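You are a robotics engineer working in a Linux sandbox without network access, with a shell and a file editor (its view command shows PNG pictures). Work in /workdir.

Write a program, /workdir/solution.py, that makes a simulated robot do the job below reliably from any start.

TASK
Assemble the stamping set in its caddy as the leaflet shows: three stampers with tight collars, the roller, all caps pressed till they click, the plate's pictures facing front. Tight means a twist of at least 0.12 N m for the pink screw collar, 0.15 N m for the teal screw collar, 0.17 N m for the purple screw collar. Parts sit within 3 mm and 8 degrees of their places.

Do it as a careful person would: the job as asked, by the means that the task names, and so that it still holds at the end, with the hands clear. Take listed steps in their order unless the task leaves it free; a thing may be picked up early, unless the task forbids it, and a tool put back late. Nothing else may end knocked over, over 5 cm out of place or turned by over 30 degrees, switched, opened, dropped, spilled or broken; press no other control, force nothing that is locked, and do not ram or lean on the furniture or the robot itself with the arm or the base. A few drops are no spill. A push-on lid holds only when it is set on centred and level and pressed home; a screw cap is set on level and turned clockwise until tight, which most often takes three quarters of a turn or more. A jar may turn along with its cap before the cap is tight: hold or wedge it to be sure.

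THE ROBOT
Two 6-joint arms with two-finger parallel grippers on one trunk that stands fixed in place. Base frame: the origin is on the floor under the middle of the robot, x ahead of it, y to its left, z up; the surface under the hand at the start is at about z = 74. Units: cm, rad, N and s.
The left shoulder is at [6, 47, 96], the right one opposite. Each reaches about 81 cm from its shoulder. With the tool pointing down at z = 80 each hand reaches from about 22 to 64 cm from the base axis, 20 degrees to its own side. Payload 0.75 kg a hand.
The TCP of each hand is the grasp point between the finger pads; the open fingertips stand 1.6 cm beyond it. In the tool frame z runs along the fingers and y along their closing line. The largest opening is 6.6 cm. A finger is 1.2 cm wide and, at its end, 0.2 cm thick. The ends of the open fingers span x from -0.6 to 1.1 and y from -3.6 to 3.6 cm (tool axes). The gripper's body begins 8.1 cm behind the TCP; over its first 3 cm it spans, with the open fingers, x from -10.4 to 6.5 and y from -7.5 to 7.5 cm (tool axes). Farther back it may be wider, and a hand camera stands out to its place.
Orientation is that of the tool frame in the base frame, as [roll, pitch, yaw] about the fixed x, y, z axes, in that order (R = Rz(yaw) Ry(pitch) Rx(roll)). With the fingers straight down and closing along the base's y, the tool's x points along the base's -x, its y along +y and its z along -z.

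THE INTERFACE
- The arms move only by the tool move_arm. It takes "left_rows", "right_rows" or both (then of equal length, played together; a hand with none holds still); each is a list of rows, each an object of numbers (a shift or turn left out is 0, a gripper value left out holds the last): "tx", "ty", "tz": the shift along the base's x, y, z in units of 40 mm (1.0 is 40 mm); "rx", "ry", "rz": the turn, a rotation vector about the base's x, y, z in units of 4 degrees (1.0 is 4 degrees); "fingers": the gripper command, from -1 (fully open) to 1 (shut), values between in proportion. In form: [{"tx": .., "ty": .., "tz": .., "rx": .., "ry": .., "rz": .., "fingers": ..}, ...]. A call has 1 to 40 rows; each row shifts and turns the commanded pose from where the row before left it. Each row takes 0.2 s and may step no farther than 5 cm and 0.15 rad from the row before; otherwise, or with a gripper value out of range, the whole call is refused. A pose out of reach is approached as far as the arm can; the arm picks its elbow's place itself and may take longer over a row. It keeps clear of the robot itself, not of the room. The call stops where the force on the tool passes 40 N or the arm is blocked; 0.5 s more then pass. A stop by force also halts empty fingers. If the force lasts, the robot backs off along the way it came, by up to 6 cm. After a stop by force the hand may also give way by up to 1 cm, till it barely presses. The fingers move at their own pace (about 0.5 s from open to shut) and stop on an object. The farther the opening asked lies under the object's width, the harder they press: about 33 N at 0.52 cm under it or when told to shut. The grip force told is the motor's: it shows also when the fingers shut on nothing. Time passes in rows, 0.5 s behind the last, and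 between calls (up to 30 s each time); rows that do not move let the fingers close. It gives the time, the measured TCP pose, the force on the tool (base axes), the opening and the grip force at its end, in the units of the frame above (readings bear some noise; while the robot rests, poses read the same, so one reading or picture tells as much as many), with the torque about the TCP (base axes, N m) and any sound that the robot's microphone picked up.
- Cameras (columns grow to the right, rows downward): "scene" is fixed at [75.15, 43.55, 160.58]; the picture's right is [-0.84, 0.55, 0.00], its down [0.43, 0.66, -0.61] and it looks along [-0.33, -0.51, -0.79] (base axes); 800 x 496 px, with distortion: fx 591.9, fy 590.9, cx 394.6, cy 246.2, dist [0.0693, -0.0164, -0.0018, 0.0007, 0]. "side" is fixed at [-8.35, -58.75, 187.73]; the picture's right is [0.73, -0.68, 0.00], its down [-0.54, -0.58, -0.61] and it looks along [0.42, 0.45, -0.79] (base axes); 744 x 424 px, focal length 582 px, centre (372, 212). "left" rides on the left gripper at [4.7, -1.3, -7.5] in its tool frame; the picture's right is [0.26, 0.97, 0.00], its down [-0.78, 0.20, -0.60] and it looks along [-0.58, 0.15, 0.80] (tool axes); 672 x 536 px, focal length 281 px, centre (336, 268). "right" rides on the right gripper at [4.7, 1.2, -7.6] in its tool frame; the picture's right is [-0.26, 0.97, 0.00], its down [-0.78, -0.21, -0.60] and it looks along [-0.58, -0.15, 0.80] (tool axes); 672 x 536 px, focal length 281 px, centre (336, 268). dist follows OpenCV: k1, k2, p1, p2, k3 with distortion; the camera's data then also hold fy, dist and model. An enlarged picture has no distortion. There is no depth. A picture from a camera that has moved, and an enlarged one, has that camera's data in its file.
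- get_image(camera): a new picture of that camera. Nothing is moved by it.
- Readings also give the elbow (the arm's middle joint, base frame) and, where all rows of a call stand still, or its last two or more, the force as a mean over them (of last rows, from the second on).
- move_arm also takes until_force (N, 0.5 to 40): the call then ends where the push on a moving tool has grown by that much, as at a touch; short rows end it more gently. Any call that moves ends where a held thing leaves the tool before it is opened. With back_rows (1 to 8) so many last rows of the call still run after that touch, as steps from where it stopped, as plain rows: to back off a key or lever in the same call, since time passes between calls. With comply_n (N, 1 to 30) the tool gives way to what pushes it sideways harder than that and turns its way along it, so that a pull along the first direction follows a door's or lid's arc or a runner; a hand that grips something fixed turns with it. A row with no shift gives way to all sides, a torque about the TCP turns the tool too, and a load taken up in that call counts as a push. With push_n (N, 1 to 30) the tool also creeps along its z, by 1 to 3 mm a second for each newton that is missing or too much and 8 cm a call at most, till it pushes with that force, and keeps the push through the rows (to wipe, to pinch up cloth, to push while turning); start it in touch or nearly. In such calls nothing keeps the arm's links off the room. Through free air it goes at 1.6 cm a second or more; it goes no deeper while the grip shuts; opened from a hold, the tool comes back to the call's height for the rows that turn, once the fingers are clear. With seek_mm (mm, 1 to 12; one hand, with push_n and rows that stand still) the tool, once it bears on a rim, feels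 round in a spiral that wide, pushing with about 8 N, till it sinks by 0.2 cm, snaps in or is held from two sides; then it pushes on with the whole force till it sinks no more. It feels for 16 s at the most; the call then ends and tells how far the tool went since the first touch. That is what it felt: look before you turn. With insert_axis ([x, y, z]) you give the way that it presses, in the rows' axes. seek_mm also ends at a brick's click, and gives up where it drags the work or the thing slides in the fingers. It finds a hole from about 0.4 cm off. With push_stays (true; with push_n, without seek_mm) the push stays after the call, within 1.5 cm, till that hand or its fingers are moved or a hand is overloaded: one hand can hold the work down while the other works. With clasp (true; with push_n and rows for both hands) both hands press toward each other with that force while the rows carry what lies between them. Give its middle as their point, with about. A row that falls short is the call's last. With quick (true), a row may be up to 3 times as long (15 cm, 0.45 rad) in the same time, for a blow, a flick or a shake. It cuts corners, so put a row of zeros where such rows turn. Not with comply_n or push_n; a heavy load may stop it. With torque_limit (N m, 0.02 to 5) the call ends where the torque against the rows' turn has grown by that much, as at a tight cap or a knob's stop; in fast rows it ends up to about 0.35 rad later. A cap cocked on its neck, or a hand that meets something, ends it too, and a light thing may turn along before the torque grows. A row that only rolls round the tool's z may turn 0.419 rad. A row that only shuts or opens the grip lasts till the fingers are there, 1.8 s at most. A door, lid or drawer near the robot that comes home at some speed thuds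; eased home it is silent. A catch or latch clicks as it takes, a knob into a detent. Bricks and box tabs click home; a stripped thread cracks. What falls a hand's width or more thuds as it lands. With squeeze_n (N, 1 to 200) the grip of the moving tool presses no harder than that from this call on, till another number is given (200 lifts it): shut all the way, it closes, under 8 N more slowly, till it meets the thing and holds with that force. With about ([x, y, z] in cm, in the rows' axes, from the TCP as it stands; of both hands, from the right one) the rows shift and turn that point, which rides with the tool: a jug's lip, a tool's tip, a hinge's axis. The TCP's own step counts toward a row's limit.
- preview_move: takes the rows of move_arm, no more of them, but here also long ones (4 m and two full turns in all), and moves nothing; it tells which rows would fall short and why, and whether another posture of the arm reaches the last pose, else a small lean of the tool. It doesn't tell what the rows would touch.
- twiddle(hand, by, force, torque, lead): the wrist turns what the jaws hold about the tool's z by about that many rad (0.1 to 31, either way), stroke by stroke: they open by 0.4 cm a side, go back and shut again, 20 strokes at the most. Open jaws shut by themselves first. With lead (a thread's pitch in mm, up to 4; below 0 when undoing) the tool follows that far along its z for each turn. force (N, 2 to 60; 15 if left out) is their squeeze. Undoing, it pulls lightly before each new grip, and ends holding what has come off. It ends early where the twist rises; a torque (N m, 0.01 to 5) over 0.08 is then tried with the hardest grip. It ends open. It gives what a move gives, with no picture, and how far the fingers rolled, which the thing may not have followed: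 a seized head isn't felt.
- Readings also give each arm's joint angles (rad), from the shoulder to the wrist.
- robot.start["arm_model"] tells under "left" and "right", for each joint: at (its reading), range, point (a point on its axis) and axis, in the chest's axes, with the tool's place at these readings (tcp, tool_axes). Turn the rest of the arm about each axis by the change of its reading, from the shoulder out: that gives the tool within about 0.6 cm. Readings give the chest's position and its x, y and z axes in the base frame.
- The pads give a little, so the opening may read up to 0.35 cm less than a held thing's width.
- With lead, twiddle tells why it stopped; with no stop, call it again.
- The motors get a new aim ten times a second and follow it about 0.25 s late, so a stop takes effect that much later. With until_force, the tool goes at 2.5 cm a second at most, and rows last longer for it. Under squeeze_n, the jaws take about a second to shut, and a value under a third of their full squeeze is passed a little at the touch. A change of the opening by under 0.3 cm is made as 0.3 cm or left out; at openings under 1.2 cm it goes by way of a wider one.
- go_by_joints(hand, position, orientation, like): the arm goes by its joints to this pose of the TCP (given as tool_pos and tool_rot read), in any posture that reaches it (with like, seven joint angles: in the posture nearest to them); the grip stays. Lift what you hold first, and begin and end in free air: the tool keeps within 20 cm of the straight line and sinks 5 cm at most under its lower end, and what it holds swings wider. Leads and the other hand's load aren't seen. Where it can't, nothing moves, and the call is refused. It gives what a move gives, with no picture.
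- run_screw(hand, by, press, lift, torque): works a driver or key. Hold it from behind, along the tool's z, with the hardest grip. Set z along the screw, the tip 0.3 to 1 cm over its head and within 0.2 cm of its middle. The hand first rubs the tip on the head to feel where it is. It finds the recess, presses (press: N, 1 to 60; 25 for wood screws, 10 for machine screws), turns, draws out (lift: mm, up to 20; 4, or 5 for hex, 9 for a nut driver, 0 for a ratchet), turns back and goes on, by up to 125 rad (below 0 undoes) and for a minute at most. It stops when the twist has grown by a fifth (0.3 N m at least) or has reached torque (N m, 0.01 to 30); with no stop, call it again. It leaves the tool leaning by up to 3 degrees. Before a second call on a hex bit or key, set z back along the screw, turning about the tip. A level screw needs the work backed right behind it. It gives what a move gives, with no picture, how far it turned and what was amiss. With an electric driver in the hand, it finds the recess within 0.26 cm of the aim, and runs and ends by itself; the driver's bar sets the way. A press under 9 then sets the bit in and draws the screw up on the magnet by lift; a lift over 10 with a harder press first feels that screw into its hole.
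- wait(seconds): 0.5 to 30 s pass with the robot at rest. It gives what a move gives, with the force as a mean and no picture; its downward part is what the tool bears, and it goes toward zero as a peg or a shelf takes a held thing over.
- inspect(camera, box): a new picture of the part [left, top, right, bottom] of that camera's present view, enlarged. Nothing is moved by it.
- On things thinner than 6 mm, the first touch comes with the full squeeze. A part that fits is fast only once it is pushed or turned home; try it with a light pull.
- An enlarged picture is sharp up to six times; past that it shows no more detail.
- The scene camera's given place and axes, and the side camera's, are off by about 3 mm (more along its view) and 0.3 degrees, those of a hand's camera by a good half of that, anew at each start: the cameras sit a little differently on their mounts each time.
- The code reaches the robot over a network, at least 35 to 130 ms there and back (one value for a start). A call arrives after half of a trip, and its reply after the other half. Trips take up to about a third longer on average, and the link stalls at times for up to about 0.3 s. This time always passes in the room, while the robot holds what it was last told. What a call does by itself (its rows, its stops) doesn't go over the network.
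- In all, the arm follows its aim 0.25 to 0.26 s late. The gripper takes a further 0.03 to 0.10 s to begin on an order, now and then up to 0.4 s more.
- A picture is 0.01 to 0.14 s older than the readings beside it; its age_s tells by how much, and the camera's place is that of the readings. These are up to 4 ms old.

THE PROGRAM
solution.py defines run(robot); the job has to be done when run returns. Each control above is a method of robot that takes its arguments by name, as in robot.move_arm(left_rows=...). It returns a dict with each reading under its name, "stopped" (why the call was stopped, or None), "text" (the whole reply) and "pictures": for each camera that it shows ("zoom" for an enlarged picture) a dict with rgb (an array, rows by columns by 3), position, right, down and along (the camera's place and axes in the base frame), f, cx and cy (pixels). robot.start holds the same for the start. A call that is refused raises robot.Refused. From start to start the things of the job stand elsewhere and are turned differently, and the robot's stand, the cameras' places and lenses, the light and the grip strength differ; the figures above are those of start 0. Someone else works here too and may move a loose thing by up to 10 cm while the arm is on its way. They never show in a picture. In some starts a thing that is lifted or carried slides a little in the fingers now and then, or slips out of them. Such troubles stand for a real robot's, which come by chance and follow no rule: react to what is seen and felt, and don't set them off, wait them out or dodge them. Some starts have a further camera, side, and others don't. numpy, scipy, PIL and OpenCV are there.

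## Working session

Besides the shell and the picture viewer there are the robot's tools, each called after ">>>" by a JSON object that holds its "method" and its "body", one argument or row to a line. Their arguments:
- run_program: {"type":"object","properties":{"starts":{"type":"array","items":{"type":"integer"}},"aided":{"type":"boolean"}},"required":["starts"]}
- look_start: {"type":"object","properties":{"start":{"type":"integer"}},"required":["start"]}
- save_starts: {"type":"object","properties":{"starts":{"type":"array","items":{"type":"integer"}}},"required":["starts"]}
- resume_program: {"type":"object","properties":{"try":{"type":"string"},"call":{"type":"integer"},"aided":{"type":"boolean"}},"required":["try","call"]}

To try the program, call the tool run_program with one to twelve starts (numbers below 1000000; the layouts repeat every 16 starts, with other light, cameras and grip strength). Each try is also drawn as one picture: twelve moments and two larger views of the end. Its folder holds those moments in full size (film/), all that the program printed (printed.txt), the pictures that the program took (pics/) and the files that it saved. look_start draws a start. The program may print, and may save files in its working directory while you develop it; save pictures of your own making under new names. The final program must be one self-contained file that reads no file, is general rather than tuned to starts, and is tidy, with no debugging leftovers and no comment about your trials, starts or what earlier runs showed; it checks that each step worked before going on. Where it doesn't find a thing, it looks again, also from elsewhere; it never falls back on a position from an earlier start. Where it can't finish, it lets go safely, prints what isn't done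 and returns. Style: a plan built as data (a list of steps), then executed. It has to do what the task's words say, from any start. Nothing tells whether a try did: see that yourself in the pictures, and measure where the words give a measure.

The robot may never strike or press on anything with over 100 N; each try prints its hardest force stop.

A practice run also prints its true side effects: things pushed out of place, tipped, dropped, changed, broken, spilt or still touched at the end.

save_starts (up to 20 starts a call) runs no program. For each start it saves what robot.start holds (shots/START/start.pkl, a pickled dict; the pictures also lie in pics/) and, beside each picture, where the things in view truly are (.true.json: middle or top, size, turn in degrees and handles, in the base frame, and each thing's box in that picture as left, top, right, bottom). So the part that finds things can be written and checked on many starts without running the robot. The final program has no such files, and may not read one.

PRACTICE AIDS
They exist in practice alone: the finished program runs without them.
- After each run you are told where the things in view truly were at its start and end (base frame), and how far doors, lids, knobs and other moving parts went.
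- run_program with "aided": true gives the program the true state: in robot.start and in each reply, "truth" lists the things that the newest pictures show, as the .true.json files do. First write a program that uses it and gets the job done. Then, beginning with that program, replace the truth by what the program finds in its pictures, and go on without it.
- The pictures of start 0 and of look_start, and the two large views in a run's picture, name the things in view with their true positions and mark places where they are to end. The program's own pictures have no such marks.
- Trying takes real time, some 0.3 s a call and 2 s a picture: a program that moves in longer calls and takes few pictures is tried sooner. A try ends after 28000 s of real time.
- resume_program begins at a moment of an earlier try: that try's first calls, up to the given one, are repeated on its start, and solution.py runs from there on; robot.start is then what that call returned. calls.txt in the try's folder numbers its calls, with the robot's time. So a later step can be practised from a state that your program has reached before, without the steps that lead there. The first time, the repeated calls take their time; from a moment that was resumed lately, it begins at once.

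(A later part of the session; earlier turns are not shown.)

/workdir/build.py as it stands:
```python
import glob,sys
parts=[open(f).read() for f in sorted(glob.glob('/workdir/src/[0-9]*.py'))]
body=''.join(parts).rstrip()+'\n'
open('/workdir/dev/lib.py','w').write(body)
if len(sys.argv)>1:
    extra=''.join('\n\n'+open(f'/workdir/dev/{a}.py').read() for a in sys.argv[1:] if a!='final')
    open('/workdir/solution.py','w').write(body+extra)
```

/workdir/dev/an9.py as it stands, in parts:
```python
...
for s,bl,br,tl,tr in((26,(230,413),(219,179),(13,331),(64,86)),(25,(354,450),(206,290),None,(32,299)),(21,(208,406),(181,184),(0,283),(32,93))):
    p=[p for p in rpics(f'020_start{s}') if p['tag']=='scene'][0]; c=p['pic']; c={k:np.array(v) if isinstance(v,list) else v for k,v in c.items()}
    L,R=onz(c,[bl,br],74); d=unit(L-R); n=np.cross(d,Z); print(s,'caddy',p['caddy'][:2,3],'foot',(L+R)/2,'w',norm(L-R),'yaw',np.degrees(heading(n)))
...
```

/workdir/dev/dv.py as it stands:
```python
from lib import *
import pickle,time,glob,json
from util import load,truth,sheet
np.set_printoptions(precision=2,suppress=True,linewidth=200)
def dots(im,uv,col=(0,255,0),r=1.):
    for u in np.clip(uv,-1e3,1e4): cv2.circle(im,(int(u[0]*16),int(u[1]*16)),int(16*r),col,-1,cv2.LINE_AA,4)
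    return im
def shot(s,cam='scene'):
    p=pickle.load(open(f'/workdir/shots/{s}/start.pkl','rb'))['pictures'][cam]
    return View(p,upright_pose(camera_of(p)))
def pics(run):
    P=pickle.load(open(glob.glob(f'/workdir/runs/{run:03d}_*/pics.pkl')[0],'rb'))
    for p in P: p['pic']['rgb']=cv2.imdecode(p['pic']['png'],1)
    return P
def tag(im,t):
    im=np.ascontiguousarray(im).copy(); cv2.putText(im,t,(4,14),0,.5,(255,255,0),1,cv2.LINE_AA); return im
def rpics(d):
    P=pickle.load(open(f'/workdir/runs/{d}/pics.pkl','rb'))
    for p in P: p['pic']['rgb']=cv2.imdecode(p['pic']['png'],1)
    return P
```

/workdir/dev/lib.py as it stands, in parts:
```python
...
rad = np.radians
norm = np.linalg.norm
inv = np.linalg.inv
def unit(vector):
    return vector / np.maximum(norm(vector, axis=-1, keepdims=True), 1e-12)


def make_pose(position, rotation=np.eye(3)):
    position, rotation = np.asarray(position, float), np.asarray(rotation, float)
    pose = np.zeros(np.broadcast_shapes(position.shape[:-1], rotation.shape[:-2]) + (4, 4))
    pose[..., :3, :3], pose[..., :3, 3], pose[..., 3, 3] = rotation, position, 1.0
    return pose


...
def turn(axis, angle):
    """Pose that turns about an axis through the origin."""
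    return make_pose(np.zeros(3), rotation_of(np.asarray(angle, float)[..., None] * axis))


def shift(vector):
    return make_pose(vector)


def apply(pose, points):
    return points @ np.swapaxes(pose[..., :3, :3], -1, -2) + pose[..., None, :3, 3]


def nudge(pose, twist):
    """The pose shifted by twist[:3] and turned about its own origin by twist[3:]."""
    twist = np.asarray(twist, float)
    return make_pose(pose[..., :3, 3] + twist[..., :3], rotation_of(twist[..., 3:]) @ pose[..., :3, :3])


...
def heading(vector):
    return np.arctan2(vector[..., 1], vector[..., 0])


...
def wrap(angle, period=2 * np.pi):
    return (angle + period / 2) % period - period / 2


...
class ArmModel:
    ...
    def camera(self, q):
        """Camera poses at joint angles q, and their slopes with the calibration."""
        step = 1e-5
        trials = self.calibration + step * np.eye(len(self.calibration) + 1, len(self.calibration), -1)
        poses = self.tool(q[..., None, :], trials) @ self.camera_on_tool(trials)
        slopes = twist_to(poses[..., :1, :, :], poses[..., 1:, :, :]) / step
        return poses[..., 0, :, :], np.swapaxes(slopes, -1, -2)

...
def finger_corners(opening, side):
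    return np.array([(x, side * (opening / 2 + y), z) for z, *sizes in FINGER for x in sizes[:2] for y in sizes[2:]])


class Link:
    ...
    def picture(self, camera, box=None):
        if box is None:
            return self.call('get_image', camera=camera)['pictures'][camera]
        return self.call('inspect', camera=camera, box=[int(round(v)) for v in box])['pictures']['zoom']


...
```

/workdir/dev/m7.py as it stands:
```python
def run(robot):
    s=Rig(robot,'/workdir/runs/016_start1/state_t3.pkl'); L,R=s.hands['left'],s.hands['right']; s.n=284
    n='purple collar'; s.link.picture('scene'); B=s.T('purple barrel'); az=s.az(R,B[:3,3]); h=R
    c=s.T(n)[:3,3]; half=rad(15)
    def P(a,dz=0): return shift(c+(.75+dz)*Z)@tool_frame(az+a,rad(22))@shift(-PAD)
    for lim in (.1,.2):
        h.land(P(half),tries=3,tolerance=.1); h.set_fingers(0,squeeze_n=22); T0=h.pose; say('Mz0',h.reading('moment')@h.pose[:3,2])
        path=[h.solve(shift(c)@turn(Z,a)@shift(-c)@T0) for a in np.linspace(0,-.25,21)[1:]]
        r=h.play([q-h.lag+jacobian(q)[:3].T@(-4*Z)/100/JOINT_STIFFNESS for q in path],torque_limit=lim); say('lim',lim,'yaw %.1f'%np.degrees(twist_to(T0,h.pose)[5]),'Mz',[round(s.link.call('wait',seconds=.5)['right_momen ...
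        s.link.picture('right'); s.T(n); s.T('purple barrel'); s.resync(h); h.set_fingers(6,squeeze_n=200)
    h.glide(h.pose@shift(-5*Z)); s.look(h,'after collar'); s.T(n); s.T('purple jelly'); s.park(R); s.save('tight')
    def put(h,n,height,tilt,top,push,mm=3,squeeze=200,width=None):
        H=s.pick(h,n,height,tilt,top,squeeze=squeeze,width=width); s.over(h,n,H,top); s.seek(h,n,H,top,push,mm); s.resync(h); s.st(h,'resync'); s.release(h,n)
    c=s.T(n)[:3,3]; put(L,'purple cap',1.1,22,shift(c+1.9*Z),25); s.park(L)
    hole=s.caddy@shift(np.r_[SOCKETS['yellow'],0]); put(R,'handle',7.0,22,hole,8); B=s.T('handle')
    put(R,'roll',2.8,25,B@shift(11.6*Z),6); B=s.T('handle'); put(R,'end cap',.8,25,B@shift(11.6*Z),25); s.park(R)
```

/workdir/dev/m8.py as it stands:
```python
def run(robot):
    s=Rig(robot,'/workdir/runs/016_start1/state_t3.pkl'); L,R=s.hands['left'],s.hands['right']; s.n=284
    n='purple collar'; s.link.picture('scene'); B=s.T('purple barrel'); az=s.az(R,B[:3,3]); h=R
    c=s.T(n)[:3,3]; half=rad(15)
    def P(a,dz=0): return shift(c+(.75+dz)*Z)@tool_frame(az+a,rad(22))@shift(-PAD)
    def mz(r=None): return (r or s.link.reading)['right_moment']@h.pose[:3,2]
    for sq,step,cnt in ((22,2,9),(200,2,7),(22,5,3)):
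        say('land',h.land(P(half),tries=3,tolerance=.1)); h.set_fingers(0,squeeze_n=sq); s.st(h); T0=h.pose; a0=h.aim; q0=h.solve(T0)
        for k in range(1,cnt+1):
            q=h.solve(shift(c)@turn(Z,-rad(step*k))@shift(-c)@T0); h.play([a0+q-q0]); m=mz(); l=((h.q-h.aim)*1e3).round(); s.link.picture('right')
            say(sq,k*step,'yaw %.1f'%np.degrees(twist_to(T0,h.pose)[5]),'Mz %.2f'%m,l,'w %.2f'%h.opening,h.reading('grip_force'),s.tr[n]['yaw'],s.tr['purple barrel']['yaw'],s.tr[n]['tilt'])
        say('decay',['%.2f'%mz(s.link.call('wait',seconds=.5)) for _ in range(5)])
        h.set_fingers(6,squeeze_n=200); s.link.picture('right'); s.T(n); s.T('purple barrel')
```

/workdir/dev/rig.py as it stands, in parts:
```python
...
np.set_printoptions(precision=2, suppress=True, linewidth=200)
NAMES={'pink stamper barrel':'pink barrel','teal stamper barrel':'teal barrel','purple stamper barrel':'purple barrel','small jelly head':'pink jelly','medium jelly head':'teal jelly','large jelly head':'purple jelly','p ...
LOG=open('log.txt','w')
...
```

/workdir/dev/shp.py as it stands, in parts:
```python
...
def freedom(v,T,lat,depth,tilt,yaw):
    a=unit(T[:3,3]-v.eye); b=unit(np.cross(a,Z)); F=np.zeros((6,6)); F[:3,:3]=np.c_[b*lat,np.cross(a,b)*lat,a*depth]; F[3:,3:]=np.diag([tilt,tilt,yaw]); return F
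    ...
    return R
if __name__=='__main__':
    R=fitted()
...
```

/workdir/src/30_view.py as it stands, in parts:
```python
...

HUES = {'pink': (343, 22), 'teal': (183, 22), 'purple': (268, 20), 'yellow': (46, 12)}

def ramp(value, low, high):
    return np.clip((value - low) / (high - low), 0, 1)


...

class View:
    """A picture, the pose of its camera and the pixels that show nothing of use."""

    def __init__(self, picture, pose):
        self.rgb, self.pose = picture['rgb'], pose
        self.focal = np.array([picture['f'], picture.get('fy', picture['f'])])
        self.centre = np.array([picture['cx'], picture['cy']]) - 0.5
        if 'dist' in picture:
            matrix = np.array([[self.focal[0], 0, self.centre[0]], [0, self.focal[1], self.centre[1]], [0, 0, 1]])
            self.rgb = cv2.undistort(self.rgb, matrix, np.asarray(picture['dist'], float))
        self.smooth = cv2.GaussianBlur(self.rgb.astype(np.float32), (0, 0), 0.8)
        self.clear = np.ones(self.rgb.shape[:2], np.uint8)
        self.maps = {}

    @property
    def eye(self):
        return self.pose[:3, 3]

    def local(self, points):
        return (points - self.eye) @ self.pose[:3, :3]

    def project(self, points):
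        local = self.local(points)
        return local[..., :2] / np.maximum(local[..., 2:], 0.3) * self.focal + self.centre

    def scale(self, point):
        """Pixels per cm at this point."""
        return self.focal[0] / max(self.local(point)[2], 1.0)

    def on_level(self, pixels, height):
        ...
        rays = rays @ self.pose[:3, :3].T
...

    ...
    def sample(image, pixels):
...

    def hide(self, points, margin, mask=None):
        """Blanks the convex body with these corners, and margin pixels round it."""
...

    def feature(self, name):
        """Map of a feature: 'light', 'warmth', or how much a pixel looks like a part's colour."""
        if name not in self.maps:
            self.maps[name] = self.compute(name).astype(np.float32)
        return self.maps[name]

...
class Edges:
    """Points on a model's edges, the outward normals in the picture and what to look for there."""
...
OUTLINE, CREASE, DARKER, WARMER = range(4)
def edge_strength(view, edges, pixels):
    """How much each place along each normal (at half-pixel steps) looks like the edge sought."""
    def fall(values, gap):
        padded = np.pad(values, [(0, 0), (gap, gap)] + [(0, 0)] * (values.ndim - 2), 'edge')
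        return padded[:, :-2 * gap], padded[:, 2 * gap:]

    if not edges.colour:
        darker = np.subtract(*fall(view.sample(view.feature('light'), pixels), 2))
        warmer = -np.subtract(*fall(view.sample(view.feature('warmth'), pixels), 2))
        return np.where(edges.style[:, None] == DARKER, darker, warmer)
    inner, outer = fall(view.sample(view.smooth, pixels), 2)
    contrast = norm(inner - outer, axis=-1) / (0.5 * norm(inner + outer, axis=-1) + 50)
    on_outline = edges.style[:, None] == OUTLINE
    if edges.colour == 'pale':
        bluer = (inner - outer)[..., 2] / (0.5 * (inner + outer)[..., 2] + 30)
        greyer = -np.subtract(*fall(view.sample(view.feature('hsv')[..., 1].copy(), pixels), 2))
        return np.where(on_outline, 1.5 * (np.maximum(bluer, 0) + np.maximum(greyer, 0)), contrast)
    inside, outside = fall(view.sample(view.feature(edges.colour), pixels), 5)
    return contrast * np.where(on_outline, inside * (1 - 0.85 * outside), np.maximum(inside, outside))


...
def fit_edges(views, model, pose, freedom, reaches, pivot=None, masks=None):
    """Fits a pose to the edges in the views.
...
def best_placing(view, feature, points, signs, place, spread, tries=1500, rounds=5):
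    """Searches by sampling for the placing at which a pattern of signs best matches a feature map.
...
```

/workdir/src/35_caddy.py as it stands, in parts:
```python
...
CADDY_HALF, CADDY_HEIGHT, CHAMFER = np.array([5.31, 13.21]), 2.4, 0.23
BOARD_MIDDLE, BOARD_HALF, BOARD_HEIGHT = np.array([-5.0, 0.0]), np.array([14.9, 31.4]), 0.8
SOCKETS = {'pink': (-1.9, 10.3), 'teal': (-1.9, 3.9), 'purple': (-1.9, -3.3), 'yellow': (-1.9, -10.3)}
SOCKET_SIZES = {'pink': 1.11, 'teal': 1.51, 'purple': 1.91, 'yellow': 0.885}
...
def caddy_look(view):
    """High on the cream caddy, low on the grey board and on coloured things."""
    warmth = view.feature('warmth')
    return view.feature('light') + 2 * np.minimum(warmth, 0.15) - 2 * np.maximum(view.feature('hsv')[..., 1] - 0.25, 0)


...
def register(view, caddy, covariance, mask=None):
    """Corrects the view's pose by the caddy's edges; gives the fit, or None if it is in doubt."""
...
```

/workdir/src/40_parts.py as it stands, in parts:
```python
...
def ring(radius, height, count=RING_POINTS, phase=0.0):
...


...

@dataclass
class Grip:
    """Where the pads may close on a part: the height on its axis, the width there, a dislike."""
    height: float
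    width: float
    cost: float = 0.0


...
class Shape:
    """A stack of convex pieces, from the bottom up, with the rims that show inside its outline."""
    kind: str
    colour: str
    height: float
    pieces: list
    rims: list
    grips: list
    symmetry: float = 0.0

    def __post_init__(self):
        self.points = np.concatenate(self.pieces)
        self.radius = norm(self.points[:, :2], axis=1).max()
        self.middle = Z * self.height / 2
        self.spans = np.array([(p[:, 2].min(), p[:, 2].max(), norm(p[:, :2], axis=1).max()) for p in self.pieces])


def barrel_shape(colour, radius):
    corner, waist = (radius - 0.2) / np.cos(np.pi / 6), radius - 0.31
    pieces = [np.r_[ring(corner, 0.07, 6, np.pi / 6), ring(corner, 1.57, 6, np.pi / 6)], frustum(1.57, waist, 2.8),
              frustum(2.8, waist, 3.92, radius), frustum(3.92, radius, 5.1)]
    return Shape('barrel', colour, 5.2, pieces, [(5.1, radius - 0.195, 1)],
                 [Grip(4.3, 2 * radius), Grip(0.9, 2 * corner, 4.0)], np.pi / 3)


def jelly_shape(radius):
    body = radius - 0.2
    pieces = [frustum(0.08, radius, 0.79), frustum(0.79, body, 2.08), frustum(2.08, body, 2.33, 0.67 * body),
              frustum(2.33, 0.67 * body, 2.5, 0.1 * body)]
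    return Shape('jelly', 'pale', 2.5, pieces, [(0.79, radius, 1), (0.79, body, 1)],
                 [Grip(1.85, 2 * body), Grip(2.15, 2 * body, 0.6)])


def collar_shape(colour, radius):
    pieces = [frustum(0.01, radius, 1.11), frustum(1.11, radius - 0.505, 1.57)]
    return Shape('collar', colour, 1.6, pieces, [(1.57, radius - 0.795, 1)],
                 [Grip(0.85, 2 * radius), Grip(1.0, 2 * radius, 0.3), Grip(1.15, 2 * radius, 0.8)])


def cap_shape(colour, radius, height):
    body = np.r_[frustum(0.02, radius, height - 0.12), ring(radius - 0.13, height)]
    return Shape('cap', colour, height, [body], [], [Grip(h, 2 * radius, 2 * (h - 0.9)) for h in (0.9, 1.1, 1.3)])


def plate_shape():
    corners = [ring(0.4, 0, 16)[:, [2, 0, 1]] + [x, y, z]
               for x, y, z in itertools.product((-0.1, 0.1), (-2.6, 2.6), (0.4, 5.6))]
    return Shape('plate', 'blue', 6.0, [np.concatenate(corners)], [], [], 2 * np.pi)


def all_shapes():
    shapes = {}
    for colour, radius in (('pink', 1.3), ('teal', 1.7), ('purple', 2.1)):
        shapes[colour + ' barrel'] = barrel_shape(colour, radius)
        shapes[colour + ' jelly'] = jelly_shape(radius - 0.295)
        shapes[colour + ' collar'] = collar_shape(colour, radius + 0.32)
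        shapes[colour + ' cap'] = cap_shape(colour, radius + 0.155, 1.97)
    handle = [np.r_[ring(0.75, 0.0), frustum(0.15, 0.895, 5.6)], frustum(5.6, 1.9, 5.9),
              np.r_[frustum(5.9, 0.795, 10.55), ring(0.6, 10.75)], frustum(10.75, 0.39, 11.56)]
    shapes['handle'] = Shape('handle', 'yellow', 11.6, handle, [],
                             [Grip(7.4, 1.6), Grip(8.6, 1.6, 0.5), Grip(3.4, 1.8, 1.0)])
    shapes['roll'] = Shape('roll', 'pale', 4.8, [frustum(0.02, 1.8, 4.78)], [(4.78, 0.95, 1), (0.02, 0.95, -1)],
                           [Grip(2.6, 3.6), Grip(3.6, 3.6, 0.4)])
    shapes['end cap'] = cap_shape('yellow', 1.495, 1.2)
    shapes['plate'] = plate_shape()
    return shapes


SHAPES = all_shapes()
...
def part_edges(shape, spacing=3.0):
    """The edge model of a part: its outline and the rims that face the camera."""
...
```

View /workdir/tmp/a.png

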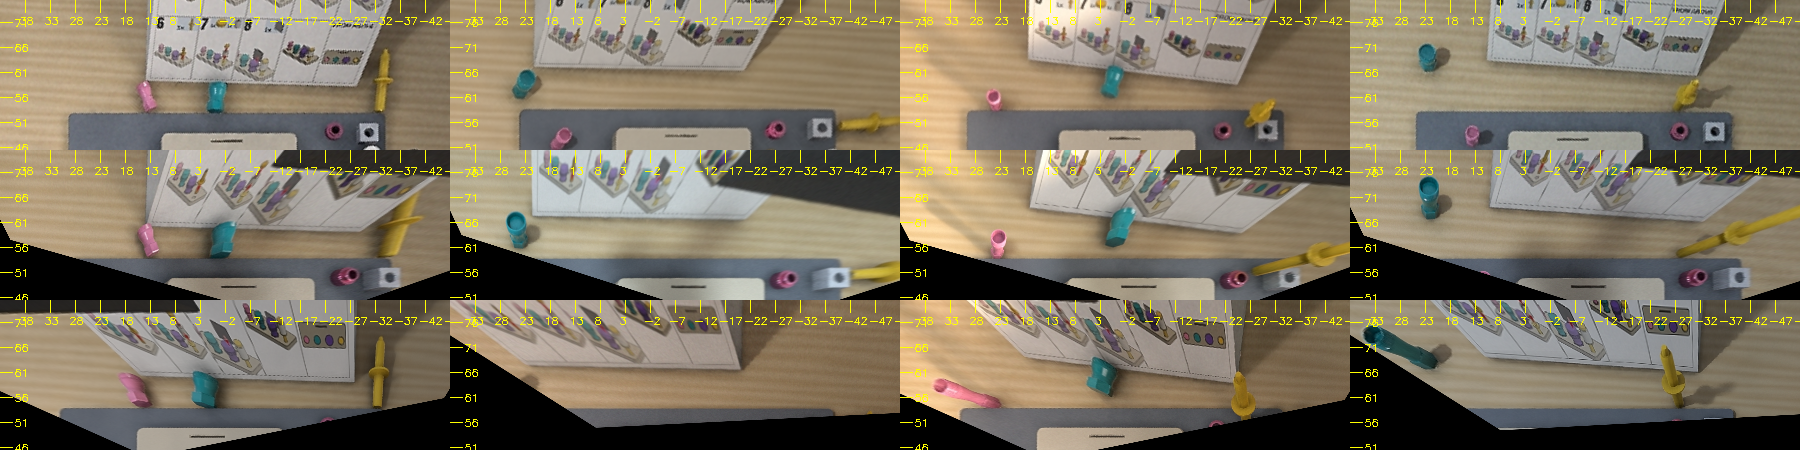

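```bash
cd /workdir && python - <<'EOF'
p='src/30_view.py'; s=open(p).read()
a=s.index('class View:'); b=s.index('    @property\n    def eye')
s=s[:a]+'''class Image:
    """Pixels and the feature maps made from them; fineness is in pixels per cm."""

    def __init__(self, rgb, fineness=None):
        self.rgb, self.fineness, self.maps = rgb, fineness, {}
        self.clear = np.ones(rgb.shape[:2], np.uint8)

    def feature(self, name):
        if name not in self.maps:
            self.maps[name] = self.compute(name).astype(np.float32)
        return self.maps[name]

    def compute(self, name):
        if name == 'smooth':
            return cv2.GaussianBlur(self.rgb.astype(np.float32), (0, 0), 0.8)
        smooth = self.feature('smooth')
        if name == 'hsv':
            return cv2.cvtColor(smooth / 255, cv2.COLOR_RGB2HSV)
        if name == 'light':
            return np.log(smooth.mean(2) + 15)
        if name == 'warmth':
            return np.log((smooth[..., 0] + 15) / (smooth[..., 2] + 15))
        hue, saturation, value = np.moveaxis(self.feature('hsv'), 2, 0)
        if name == 'saturation':
            return saturation
        if name == 'pale':
            behind = cv2.medianBlur(self.rgb, min(int(4.5 * self.fineness) * 2 + 1, 255))
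            red, _, blue = np.moveaxis(np.log((smooth + 15) / (behind + 15.0)), 2, 0)
            return ramp(np.maximum(blue, 1.6 * (blue - red) + 0.3 * np.minimum(red, 0)), 0.03, 0.22) * ramp(saturation, 0.4, 0.28)
        middle, width, pale, full = HUES[name]
        fitting = ramp(np.abs(wrap(hue - middle, 360)), 1.4 * width, 0.8 * width)
        return fitting * ramp(saturation, pale, full) * ramp(saturation * value, 0.02, 0.05)

    def evidence(self, colour):
        """How much each pixel looks like a part of this colour, the glints on it included."""
        likeness = self.feature(colour)
        if colour in ('pale', 'blue'):
            return likeness
        if (colour, 'glints') not in self.maps:
            light, glints = self.feature('light'), np.zeros_like(likeness)
            for outline in cv2.findContours((likeness > 0.5).astype(np.uint8), cv2.RETR_EXTERNAL, cv2.CHAIN_APPROX_SIMPLE)[0]:
                if len(outline) > 8:
                    hull = cv2.fillConvexPoly(np.zeros_like(self.clear), cv2.convexHull(outline), 1) > 0
                    usual = np.median(light[hull & (likeness > 0.5)])
                    glints[hull] = ramp(light[hull], usual + 0.2, usual + 0.5) * ramp(self.feature('warmth')[hull], 0.25, 0.12)
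            self.maps[colour, 'glints'] = np.maximum(likeness, 0.8 * glints)
        return self.maps[colour, 'glints']


class View(Image):
    """A picture and the pose of its camera."""

    def __init__(self, picture, pose):
        self.pose, rgb = pose, picture['rgb']
        self.focal = np.array([picture['f'], picture.get('fy', picture['f'])])
        self.centre = np.array([picture['cx'], picture['cy']]) - 0.5
        if 'dist' in picture:
            matrix = np.array([[self.focal[0], 0, self.centre[0]], [0, self.focal[1], self.centre[1]], [0, 0, 1]])
            rgb = cv2.undistort(rgb, matrix, np.asarray(picture['dist'], float))
        super().__init__(rgb)

    def crop(self, point, half, fineness):
        """The view straight toward a point, out to half cm from it, at no more than this fineness."""
        along = unit(point - self.eye)
        right = unit(np.cross(self.pose[:3, 1], along))
        axes, distance = np.c_[right, np.cross(along, right), along], norm(point - self.eye)
        native = self.scale(point)
        fineness = min(fineness, max(native, 8.0))
        size, focal = 2 * int(half * fineness), fineness * distance
        grid = np.dstack([*(np.indices((size, size))[::-1] - (size - 1) / 2) / focal, np.ones((size, size))])
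        pixels = self.project(self.eye + grid @ axes.T * distance)
        rgb = cv2.GaussianBlur(self.rgb, (0, 0), 0.4 * native / fineness) if native > 1.3 * fineness else self.rgb
        crop = View({'rgb': self.sample(rgb, pixels), 'f': focal, 'cx': size / 2, 'cy': size / 2}, make_pose(self.eye, axes))
        crop.fineness = fineness
        crop.clear = (self.sample(self.clear.astype(np.float32), pixels) > 0.99).astype(np.uint8)
        return crop

'''+s[b:]
a=s.index('    def feature(self, name):\n        """Map of'); b=s.index('@dataclass\nclass Edges')
s=s[:a].rstrip()+'\n\n\n'+s[b:]
s=s.replace("HUES = {'pink': (343, 22), 'teal': (183, 22), 'purple': (268, 20), 'yellow': (46, 12)}",
"""# Hue and its spread in degrees, and the saturations between which a colour begins to count.
HUES = {'pink': (343, 22, 0.14, 0.3), 'teal': (183, 22, 0.2, 0.36), 'purple': (268, 20, 0.16, 0.3),
        'yellow': (46, 12, 0.44, 0.58), 'blue': (228, 14, 0.3, 0.48)}""")
s=s.replace("view.sample(view.smooth, pixels)","view.sample(view.feature('smooth'), pixels)").replace("view.feature('hsv')[..., 1].copy()","view.feature('saturation')")
open(p,'w').write(s)
p='src/35_caddy.py'; s=open(p).read()
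s=s.replace("view.feature('hsv')[..., 1]","view.feature('saturation')")
s=s.rstrip()+'''


LEAFLET_HALF, LEAFLET_LEAN = 21.0, rad(30)


def leaflet_pattern():
    """Points on the white leaflet (+1) and on the table in front of it and beside it (-1)."""
    across, up = np.linspace(-1, 1, 30)[:, None] * Y, np.sin(LEAFLET_LEAN) * X + np.cos(LEAFLET_LEAN) * Z
    white = [across * (LEAFLET_HALF - 0.7) + up * height for height in (0.6, 1.5)]
    wood = [across * (LEAFLET_HALF + 3) - X * ahead for ahead in (0.6, 1.5)]
    for side, height in itertools.product((-Y, Y), (1, 2, 3, 4, 5)):
        white.append([side * (LEAFLET_HALF - inset) + up * height for inset in (0.7, 2.0)])
        wood.append([side * (LEAFLET_HALF + offset) + up * height for offset in (0.7, 2.0)])
    white, wood = np.concatenate(white), np.concatenate(wood)
    return np.r_[white, wood], np.r_[np.ones(len(white)), -np.ones(len(wood))]


def find_leaflet(views, caddy):
    """The pose of the middle of the leaflet's lower edge, or None."""
    points, signs = leaflet_pattern()
    beyond = caddy @ shift([BOARD_MIDDLE[0] + BOARD_HALF[0] + 8, 0, -CADDY_HEIGHT - BOARD_HEIGHT])

    def place(amounts):
        return beyond @ shift(amounts * [1, 1, 0]) @ turn(Z, amounts[:, 2])

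    found = []
    for view in views:
        amounts, score = best_placing(view, -10 * view.feature('saturation'), points, signs, place, np.array([3, 8, 0.15]))
        pose = place(amounts[None])[0]
        found.append((score * view.sample(view.clear, view.project(apply(pose, points))).mean() ** 0.5, pose))
    score, pose = max(found, key=lambda item: item[0])
    return pose if score > 0.5 else None


'''
open(p,'w').write(s)
p='src/40_parts.py'; s=open(p).read()
s=s.replace('''    """A stack of convex pieces, from the bottom up, with the rims that show inside its outline."""''','''    """A stack of convex pieces, from the bottom up.

    Rims (height, radius, which way they face) show inside its outline; rests are the tilts,
    in degrees, at which it stays put on a table; symmetry is the least spin that changes nothing.
    """''')
s=s.replace("    grips: list\n    symmetry: float = 0.0\n","    grips: list\n    rests: tuple\n    symmetry: float = 0.0\n    bore: float = 0.0\n")
s=s.replace("""for p in self.pieces])

""","""for p in self.pieces])

    def resting(self, spot, tilt, yaw):
        \"\"\"The pose in which it rests on this spot with its top leaning toward the yaw.\"\"\"
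        leaning = turn(Z, yaw) @ turn(Y, tilt) @ shift(-self.middle)
        return shift(spot - apply(leaning, self.points)[:, 2].min() * Z) @ leaning

""",1)
s=s.replace("[Grip(4.3, 2 * radius), Grip(0.9, 2 * corner, 4.0)], np.pi / 3)","[Grip(4.4, 2 * radius), Grip(0.9, 2 * radius - 0.2, 4.0)], (0, 87, 180), np.pi / 3)")
s=s.replace("Grip(2.15, 2 * body, 0.6)])","Grip(2.15, 2 * body, 0.6)], (0, 99, 180))")
s=s.replace("Grip(1.15, 2 * radius, 0.8)])","Grip(1.15, 2 * radius, 0.8)],\n                 (0, 90, 180), bore=radius - 0.795)")
s=s.replace("[(1.57, radius - 0.795, 1)]","[(1.57, radius - 0.795, 1), (0.01, radius - 0.28, -1)]")
s=s.replace("return Shape('cap', colour, height, [body], [], [Grip(h, 2 * radius, 2 * (h - 0.9)) for h in (0.9, 1.1, 1.3)])",
"""grips = [Grip(h, 2 * radius, 2 * abs(h - 0.65 * height)) for h in (0.9, 1.1, 1.3)]
    return Shape('cap', colour, height, [body], [(0.02, bore, -1)], grips, (0, 90, 180))""").replace("def cap_shape(colour, radius, height):","def cap_shape(colour, radius, height, bore):")
s=s.replace("radius + 0.155, 1.97)","radius + 0.155, 1.97, radius - 0.1)").replace("1.495, 1.2)","1.495, 1.2, 0.5)")
s=s.replace("[np.concatenate(corners)], [], [], 2 * np.pi)","[np.concatenate(corners)], [],\n                 [Grip(4.9, 0.2, 0.5, side) for side in (-0.8, 0.8)] + [Grip(5.0, 0.2, 1.0, side) for side in (-2.0, 2.0)],\n                 (0,), 2 * np.pi)")
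s=s.replace('''the height on its axis, the width there, a dislike."""
    height: float
    width: float
    cost: float = 0.0''','''the height, the width there, a dislike, a step aside along y."""
    height: float
    width: float
    cost: float = 0.0
    aside: float = 0.0''')
s=s.replace("Grip(3.4, 1.8, 1.0)])","Grip(3.4, 1.8, 1.0)], (0, 80, 103))").replace("Grip(3.6, 3.6, 0.4)])","Grip(3.6, 3.6, 0.4)], (0, 90), bore=0.95)")
open(p,'w').write(s)
EOF
cat > src/45_scene.py <<'EOF'
# ---------------------------------------------------------------- the scene

# Fixtures in the caddy's frame: middle and half sizes.
BOARD_TOP = -CADDY_HEIGHT
CADDY_BOX = (np.array([0, 0, BOARD_TOP / 2]), np.r_[CADDY_HALF, CADDY_HEIGHT / 2])
BOARD_BOX = (np.r_[BOARD_MIDDLE, BOARD_TOP - BOARD_HEIGHT / 2], np.r_[BOARD_HALF, BOARD_HEIGHT / 2])
PLATE_HOLDER = (np.array([-16.1, -9.5, BOARD_TOP + 0.7]), np.array([1.2, 4.0, 0.7]))
HANDLE_BLOCK = (np.array([5.8, -27.2, BOARD_TOP + 1.0]), np.array([1.9, 1.9, 1.0]))
ROBOT_BENCH = (shift([0, 0, 60]), np.array([20.5, 100, 23.5]))
BOX_CORNERS = np.array(list(itertools.product((-1, 1), repeat=3)))


def outside_distance(excess):
    return norm(np.maximum(excess, 0), axis=-1) + np.minimum(excess.max(-1), 0)


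def box_distance(pose, half, points):
    return outside_distance(np.abs((points - pose[:3, 3]) @ pose[:3, :3]) - half)


def shape_distance(shape, pose, points):
    if shape.kind == 'plate':
        return box_distance(pose @ shift(shape.middle), np.abs(shape.points - shape.middle).max(0), points)
    local = (points - pose[:3, 3]) @ pose[:3, :3]
    out, up = norm(local[..., :2], axis=-1), local[..., 2]
    return np.min([outside_distance(np.stack([out - radius, np.maximum(low - up, up - high)], -1))
                   for low, high, radius in shape.spans], 0)


@dataclass(eq=False)
class Part:
    """A part, where it was last seen (None if lost) and whether it is in its place."""
    name: str
    shape: Shape
    pose: np.ndarray = None
    placed: bool = False

    @property
    def middle(self):
        return apply(self.pose, self.shape.middle[None])[0]


class Scene:
    def __init__(self, caddy):
        self.caddy, self.leaflet = caddy, None
        self.parts = {name: Part(name, shape) for name, shape in SHAPES.items()}

    def fixture(self, box):
        return self.caddy @ shift(box[0]), box[1]

    def standing(self, but=()):
        return [part for part in self.parts.values() if part.pose is not None and part not in but]

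    def inset(self, box, point):
        """How far a point lies inside a fixture, seen from above."""
        pose, half = self.fixture(box)
        return (half - np.abs((point - pose[:3, 3]) @ pose[:3, :3]))[..., :2].min(-1)

    def ground(self, point):
        """The spot under a point on the caddy, the board or the table."""
        drop = (0.0 if self.inset(CADDY_BOX, point) > 0 else CADDY_HEIGHT if self.inset(BOARD_BOX, point) > 0
                else CADDY_HEIGHT + BOARD_HEIGHT)
        return np.r_[point[:2], self.caddy[2, 3] - drop]

    def leaflet_box(self):
        leaning = self.leaflet @ turn(Y, LEAFLET_LEAN) @ shift([0.5, 0, 15])
        return leaning, np.array([0.6, LEAFLET_HALF + 0.5, 15])

    def over_ground(self, points, stack=()):
        """Distances to the table, the board, the caddy and the parts of this stack."""
        distances = [points[..., 2] - self.caddy[2, 3] + CADDY_HEIGHT + BOARD_HEIGHT]
        distances += [box_distance(*self.fixture(box), points) for box in (CADDY_BOX, BOARD_BOX)]
        return np.min(distances + [shape_distance(part.shape, part.pose, points) for part in stack], 0)

    def to_obstacles(self, points, but=(), far=3.0):
        """Distances, up to far, to everything that stands on the ground."""
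        distances = np.full(points.shape[:-1], far)
        boxes = [self.fixture(PLATE_HOLDER), self.fixture(HANDLE_BLOCK), ROBOT_BENCH]
        for box in boxes + ([] if self.leaflet is None else [self.leaflet_box()]):
            distances = np.minimum(distances, box_distance(*box, points))
        for part in self.standing(but):
            reach = np.hypot(part.shape.radius, part.shape.height / 2) + far
            near = ((points - part.middle) ** 2).sum(-1) < reach ** 2
            distances[near] = np.minimum(distances[near], shape_distance(part.shape, part.pose, points[near]))
        return distances

    def cover(self, view, parts, margin, mask):
        for part in parts:
            for piece in part.shape.pieces:
                view.hide(apply(part.pose, piece), margin * view.scale(part.middle) + 1, mask)

    def cover_box(self, view, box, margin, mask):
        pose, half = box
        view.hide(apply(pose, BOX_CORNERS * (half + margin)), 1, mask)


EOF
cat > src/46_find.py <<'EOF'
# ---------------------------------------------------------------- finding parts

SURE_SCORE, LEAST_SCORE = 0.62, 0.42


@dataclass
class Sighting:
    pose: np.ndarray
    score: float


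def fill(mask, view, points, value):
    corners = cv2.convexHull(np.clip(view.project(points), -1e3, 1e4).astype(np.float32))
    return cv2.fillConvexPoly(mask, np.round(corners * 16).astype(np.int32), value, cv2.LINE_8, 4)


def silhouette(view, shape, pose):
    """The pixels in which a part shows its colour."""
    mask = np.zeros_like(view.clear)
    for piece in shape.pieces:
        fill(mask, view, apply(pose, piece), 1)
    if shape.bore:
        ends = [fill(np.zeros_like(mask), view, apply(pose, ring(shape.bore, height)), 1) for height in (0.3, shape.height)]
        mask &= 1 - (ends[0] & ends[1])
    if shape.kind == 'plate' and apply(inv(pose), view.eye[None])[0, 0] < -0.1:
        face = (shape.points[shape.points[:, 0] < 0] - shape.middle) * [1, 0.97, 0.97] + shape.middle
        fill(mask, view, apply(pose, face), 0)
    return mask


def template(view, shape, pose):
    """Weights that give the mean inside a part's silhouette less the mean just round it."""
    inside = silhouette(view, shape, pose)
    width = 2 * int(0.45 * view.fineness) + 1
    around = cv2.dilate(inside, cv2.getStructuringElement(cv2.MORPH_ELLIPSE, (width, width))) - inside
    return inside.astype(np.float32) / max(inside.sum(), 1) - around.astype(np.float32) / max(around.sum(), 1)


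def overlap(view, shape, pose):
    """How well a part's colour fills its silhouette and ends there: 1 at best."""
    weights, evidence = template(view, shape, pose) * view.clear, view.evidence(shape.colour)
    inside, around = np.maximum(weights, 0), np.maximum(-weights, 0)
    return (inside * evidence).sum() / max(inside.sum(), 0.4) - (around * evidence).sum() / max(around.sum(), 0.4)


def slide_to_match(view, shape, pose, reach):
    """Slides a part level, by up to reach, to where its silhouette matches best."""
    weights = template(view, shape, pose)
    left, top, width, height = cv2.boundingRect((weights != 0).astype(np.uint8))
    if not width:
        return Sighting(pose, -1.0)
    steps = int(reach * view.fineness)
    evidence = np.where(view.clear, view.evidence(shape.colour), np.float32(0.35))
    evidence = np.pad(evidence, steps)[top:top + height + 2 * steps, left:left + width + 2 * steps]
    scores = cv2.matchTemplate(evidence, weights[top:top + height, left:left + width], cv2.TM_CCORR)
    _, score, _, best = cv2.minMaxLoc(scores)
    middle = apply(pose, shape.middle[None])[0]
    return Sighting(shift(view.on_level(view.project(middle) + np.array(best) - steps, middle[2]) - middle) @ pose, score)


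def polish(view, shape, pose, freedom, pivot):
    """Fits a pose to the silhouette alone; for the plate, which is too thin to show two edges."""
    def placed(amounts):
        return nudge(shift(pivot), freedom @ amounts) @ shift(-pivot) @ pose

    random, best, spread = np.random.default_rng(0), np.zeros(freedom.shape[1]), np.eye(freedom.shape[1])
    for _ in range(7):
        trials = np.r_[best[None], best + random.standard_normal((70, len(best))) @ spread.T]
        scores = np.array([overlap(view, shape, placed(amounts)) - 0.01 * amounts @ amounts for amounts in trials])
        elite = trials[np.argsort(-scores)[:10]]
        best, spread = elite[0], np.linalg.cholesky(np.cov(elite.T) + 0.003 * np.eye(len(best)))
    return placed(best)


class Finder:
    """Measures the parts' poses in views of the scene."""

    def __init__(self, scene):
        self.scene = scene

    def window(self, view, part, point, half, fineness):
        """A crop about a point in which the known things in front of it are blanked."""
        crop = view.crop(point, half, fineness)
        distance = norm(point - view.eye)
        self.scene.cover(crop, [other for other in self.scene.standing([part]) if norm(other.middle - view.eye) < distance],
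                         0.1, crop.clear)
        return crop

    def edges_in_scene(self, crop, part):
        """The edge model of a part, less what is sunk in the caddy and with due regard to things of its colour."""
        alike = np.ones_like(crop.clear)
        self.scene.cover(crop, [other for other in self.scene.standing([part]) if other.shape.colour == part.shape.colour],
                         0.1, alike)
        caddy, outline = self.scene.caddy, part_edges(part.shape)
        if part.shape.kind == 'barrel':
            socket = np.r_[SOCKETS[part.shape.colour], 0]
            crop.hide(apply(caddy, socket + ring(SOCKET_SIZES[part.shape.colour] * 1.15, 0, 6, np.pi / 6)), 1, alike)

        def model(view, pose):
            edges = outline(view, pose)
            shown = (edges.points[:, 2] > caddy[2, 3] + 0.15) | (self.scene.inset(CADDY_BOX, edges.points) < 0)
            beside = view.sample(alike, view.project(edges.points) + 3 * edges.normals)
            style = np.where(beside, edges.style, CREASE)
            return Edges(edges.points[shown], edges.normals[shown], style[shown], edges.colour)
        return model

    def refine(self, crop, part, pose, freedom, reach, pivot=None):
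        """Fits a part that may be off the pose by reach cm, and scores the fit."""
        shape = part.shape
        pivot = apply(pose, shape.middle[None])[0] if pivot is None else pivot
        if shape.kind == 'plate':
            pose = polish(crop, shape, pose, freedom, pivot)
            return Sighting(pose, overlap(crop, shape, pose) + 0.15)
        finest = max(2.0, 0.08 * crop.fineness)
        reaches = [r for r in reach * crop.fineness * 0.65 ** np.arange(6) if r > finest] + [finest] * 2
        fit = fit_edges([crop], self.edges_in_scene(crop, part), pose, freedom, reaches, pivot)
        support = fit.support * min(1.0, fit.count / 25)
        return Sighting(fit.pose, 0.5 * support + 0.5 * overlap(crop, shape, fit.pose))

    def rest_freedom(self, part, pose):
        """How far a resting part may be off a pose; more where it may lean on the board's edge."""
        middle = apply(pose, part.shape.middle[None])[0]
        leaning = min(abs(self.scene.inset(box, middle)) for box in (BOARD_BOX, CADDY_BOX)) < part.shape.radius + 1
        lying = abs(pose[2, 2]) < 0.7
        tilt = 0.12 if leaning or part.shape.kind == 'plate' else 0.04 if lying else 0.015
        return np.diag([0.5, 0.5, 0.35 if leaning else 0.12, tilt, tilt, 0.04 if part.shape.kind == 'plate' else 0.25])

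    def rests(self, shape, point):
        """The ways in which a part may rest at a point, in groups that look alike."""
        spot = self.scene.ground(point)
        for tilt in rad(shape.rests):
            period = shape.symmetry if abs(np.cos(tilt)) > 0.9 else 2 * np.pi
            yaws = np.arange(0, period - 0.01, rad(15)) if period else [0.0]
            yield [shape.resting(spot, tilt, yaw) for yaw in yaws]

    def identify(self, view, part, point, reach, thorough=False):
        """The best sighting of a loose part within reach of a point."""
        shape = part.shape
        extent = np.hypot(shape.radius, shape.height / 2)
        coarse = self.window(view, part, point, extent + reach + 2.5, 14 if shape.kind == 'plate' else 9)
        starts = []
        for group in self.rests(shape, point):
            matches = sorted((slide_to_match(coarse, shape, pose, reach) for pose in group), key=lambda s: -s.score)
            starts += matches[:1] + [s for s in matches if s.pose[:3, 2] @ matches[0].pose[:3, 2] < -0.5][:1]
            starts += matches[1:4] if thorough and len(group) == 4 else []
        best = max(start.score for start in starts)
        sightings = [Sighting(None, 0.0)]
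        for start in starts:
            if start.score > max(0.2, best - (0.25 if thorough else 0.12)):
                middle = apply(start.pose, shape.middle[None])[0]
                pose = shift(self.settle(view, middle, self.scene.ground(point)[2]) - middle) @ start.pose
                crop = self.window(view, part, apply(pose, shape.middle[None])[0], extent + 2.5, 24)
                pose = slide_to_match(crop, shape, pose, 0.6).pose
                sighting = self.refine(crop, part, pose, self.rest_freedom(part, pose), 0.45)
                sighting.score -= 0.0 if pose[2, 2] > 0.9 else 0.02 if pose[2, 2] > -0.9 else 0.04
                sightings.append(sighting)
        return max(sightings, key=lambda s: s.score)

    def settle(self, view, middle, assumed):
        """Moves a point along its ray, if the ground under it is not at the assumed height."""
        for drop in (CADDY_HEIGHT, CADDY_HEIGHT + BOARD_HEIGHT, 0.0):
            height = self.scene.caddy[2, 3] - drop
            moved = view.on_level(view.project(middle), middle[2] + height - assumed)
            if abs(self.scene.ground(moved)[2] - height) < 0.01:
                return moved
        return middle

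    def seeds(self, view, colour):
        """Spots on and about the board where something of this colour may be."""
        scene, fineness = self.scene, 5
        free = view.clear.copy()
        scene.cover(view, scene.standing(), 0.3, free)
        if colour == 'pale':
            for box in (CADDY_BOX, PLATE_HOLDER, HANDLE_BLOCK):
                scene.cover_box(view, scene.fixture(box), 0.2, free)
        for colour_in_socket, socket in SOCKETS.items():
            view.hide(apply(scene.caddy, np.r_[socket, 0] + ring(1.2 * SOCKET_SIZES[colour_in_socket], 0)), 1, free)
        if scene.leaflet is not None:
            scene.cover_box(view, scene.leaflet_box(), -0.3, free)
        x, y = np.meshgrid(np.arange(-28, 26, 1 / fineness), np.arange(-47, 47, 1 / fineness), indexing='ij')
        spots = apply(scene.caddy, np.dstack([x, y, np.full_like(x, BOARD_TOP + 1.2)]))
        pixels = view.project(spots)
        rgb = cv2.GaussianBlur(view.rgb, (0, 0), max(0.3, 0.4 * view.scale(scene.caddy[:3, 3]) / fineness))
        inside = (pixels.clip(0, np.array(rgb.shape[1::-1]) - 1.0))
        usable = view.sample(free, pixels) * (view.local(spots)[..., 2] > 2) * (spots[..., 0] > ROBOT_BENCH[1][0])
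        evidence = Image(view.sample(rgb, inside), fineness).evidence(colour) * usable
        blobs = cv2.GaussianBlur(evidence, (0, 0), 0.8 * fineness) - cv2.GaussianBlur(evidence, (0, 0), 3 * fineness)
        peaks = (blobs == cv2.dilate(blobs, np.ones((5 * fineness, 5 * fineness)))) & (blobs > (0.05 if colour == 'blue' else 0.14))
        return spots[peaks][np.argsort(-blobs[peaks])][:8]

    def search(self, views, parts):
        """Looks for lost parts in the views and notes those that it finds."""
        for colour in (*HUES, 'pale'):
            wanted = [part for part in parts if part.shape.colour == colour and part.pose is None]
            things = []
            for view in views if wanted else []:
                for seed in self.seeds(view, colour):
                    for part in wanted:
                        sighting = self.identify(view, part, seed, 1.5 + 0.35 * part.shape.height)
                        if sighting.score > LEAST_SCORE:
                            things.append((part, sighting))
            self.share_out(things)

    @staticmethod
    def share_out(things):
        """Gives each part one of its sightings at most, no two in one place, for the highest total score."""
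        choices = {}
        for part, sighting in sorted(things, key=lambda thing: -thing[1].score):
            middle = apply(sighting.pose, part.shape.middle[None])[0]
            options = choices.setdefault(part, [])
            if len(options) < 5 and all(norm(middle - other) > 1.5 for _, other in options):
                options.append((sighting, middle))

        def total(pick):
            chosen = [(part, *option) for part, option in zip(choices, pick) if option]
            for (a, seen_a, at_a), (b, seen_b, at_b) in itertools.combinations(chosen, 2):
                if min(shape_distance(a.shape, seen_a.pose, at_b), shape_distance(b.shape, seen_b.pose, at_a)) < 0.8:
                    return -1.0
            return sum(sighting.score - LEAST_SCORE for _, sighting, _ in chosen)

        best = max(itertools.product(*(options + [None] for options in choices.values())), key=total)
        for part, option in zip(choices, best):
            if option:
                part.pose, part.score = option[0].pose, option[0].score


EOF
python build.py; cat > dev/t4.py <<'EOF'
from dv import *
import sys
NAMES={'pink stamper barrel':'pink barrel','teal stamper barrel':'teal barrel','purple stamper barrel':'purple barrel','small jelly head':'pink jelly','medium jelly head':'teal jelly','large jelly head':'purple jelly','pink screw collar':'pink collar','teal screw collar':'teal collar','purple screw collar':'purple collar','pink dust cap':'pink cap','teal dust cap':'teal cap','purple dust cap':'purple cap','roller handle':'handle','refill roll':'roll','yellow end cap':'end cap','winter picture plate':'plate'}
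def hv(p):
    v=View(p['pic'],p['pose'])
    if p['tool'] is not None:
        for sg in(-1,1): v.hide(apply(p['tool'],finger_corners(p['opening'],sg)),6)
    return v
def report(sc,tr,lim=.9):
    out=[];S=[]
    for n,p in sc.parts.items():
        t=tr[n]
        if p.pose is None: out.append(f'{n} LOST'); continue
        e=norm(p.middle-t['centre']); tl=np.degrees(np.arccos(np.clip(p.pose[2,2],-1,1))); S.append(p.score)
        if e>lim or abs(tl-t['tilt'])>12 or t['tilt']>30 or p.score<.6: out.append('%s e%.1f tilt %.0f/%d az %.0f/%.0f s%.2f'%(n,e,tl,t['tilt'],np.degrees(heading(p.pose[:3,2])),wrap(t['yaw']-90,180),p.score))
    print('   median score %.2f;'%np.median(S),'; '.join(out))
if __name__=='__main__':
  for s in (21,25,26,31):
    P=rpics(f'020_start{s}'); cad=P[0]['caddy']; tr=P[-1]['truth']; t=time.time()
    H=[hv(p) for p in P if p['tag']=='cal']; lf=find_leaflet(H,cad); print(s,'leaflet',lf is not None and (lf[:2,3],np.degrees(heading(lf[:3,0])).round(1)),'%.1fs'%(time.time()-t))
    for cam in sys.argv[1:]:
        sc=Scene(cad); sc.leaflet=lf; t=time.time()
        if cam=='hand': V=[hv(p) for p in P if p['tag'] in('wide','cal')]
        else:
            f=[p for p in P if p['tag']==cam]
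            if not f: continue
            v=View(f[0]['pic'],f[0]['pose']); register(v,cad,np.diag(np.r_[[.4]*3,[.006]*3]**2)); V=[View(p['pic'],v.pose) for p in P if p['tag']==cam+' tile']
        Finder(sc).search(V,list(sc.parts.values())); print('  ',cam,'%.1fs'%(time.time()-t),end=''); report(sc,tr)
EOF
cd dev && python t4.py scene side
```

```text
21 leaflet (array([59.86, -6.28]), np.float64(-3.5)) 1.2sTraceback (most recent call last):
  File "/workdir/dev/t4.py", line 28, in <module>
    Finder(sc).search(V,list(sc.parts.values())); print('  ',cam,'%.1fs'%(time.time()-t),end=''); report(sc,tr)
    ~~~~~~~~~~~~~~~~~^^^^^^^^^^^^^^^^^^^^^^^^^^^
  File "/workdir/dev/lib.py", line 1077, in search
    sighting = self.identify(view, part, seed, 1.5 + 0.35 * part.shape.height)
  File "/workdir/dev/lib.py", line 1021, in identify
    matches = sorted((slide_to_match(coarse, shape, pose, reach) for pose in group), key=lambda s: -s.score)
  File "/workdir/dev/lib.py", line 1021, in <genexpr>
    matches = sorted((slide_to_match(coarse, shape, pose, reach) for pose in group), key=lambda s: -s.score)
                      ~~~~~~~~~~~~~~^^^^^^^^^^^^^^^^^^^^^^^^^^^^
  File "/workdir/dev/lib.py", line 933, in slide_to_match
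    scores = cv2.matchTemplate(evidence, weights[top:top + height, left:left + width], cv2.TM_CCORR)
cv2.error: OpenCV(4.12.0) /io/opencv/modules/imgproc/src/templmatch.cpp:1168: error: (-215:Assertion failed) (depth == CV_8U || depth == CV_32F) && type == _templ.type() && _img.dims() <= 2 in function 'matchTemplate'
```

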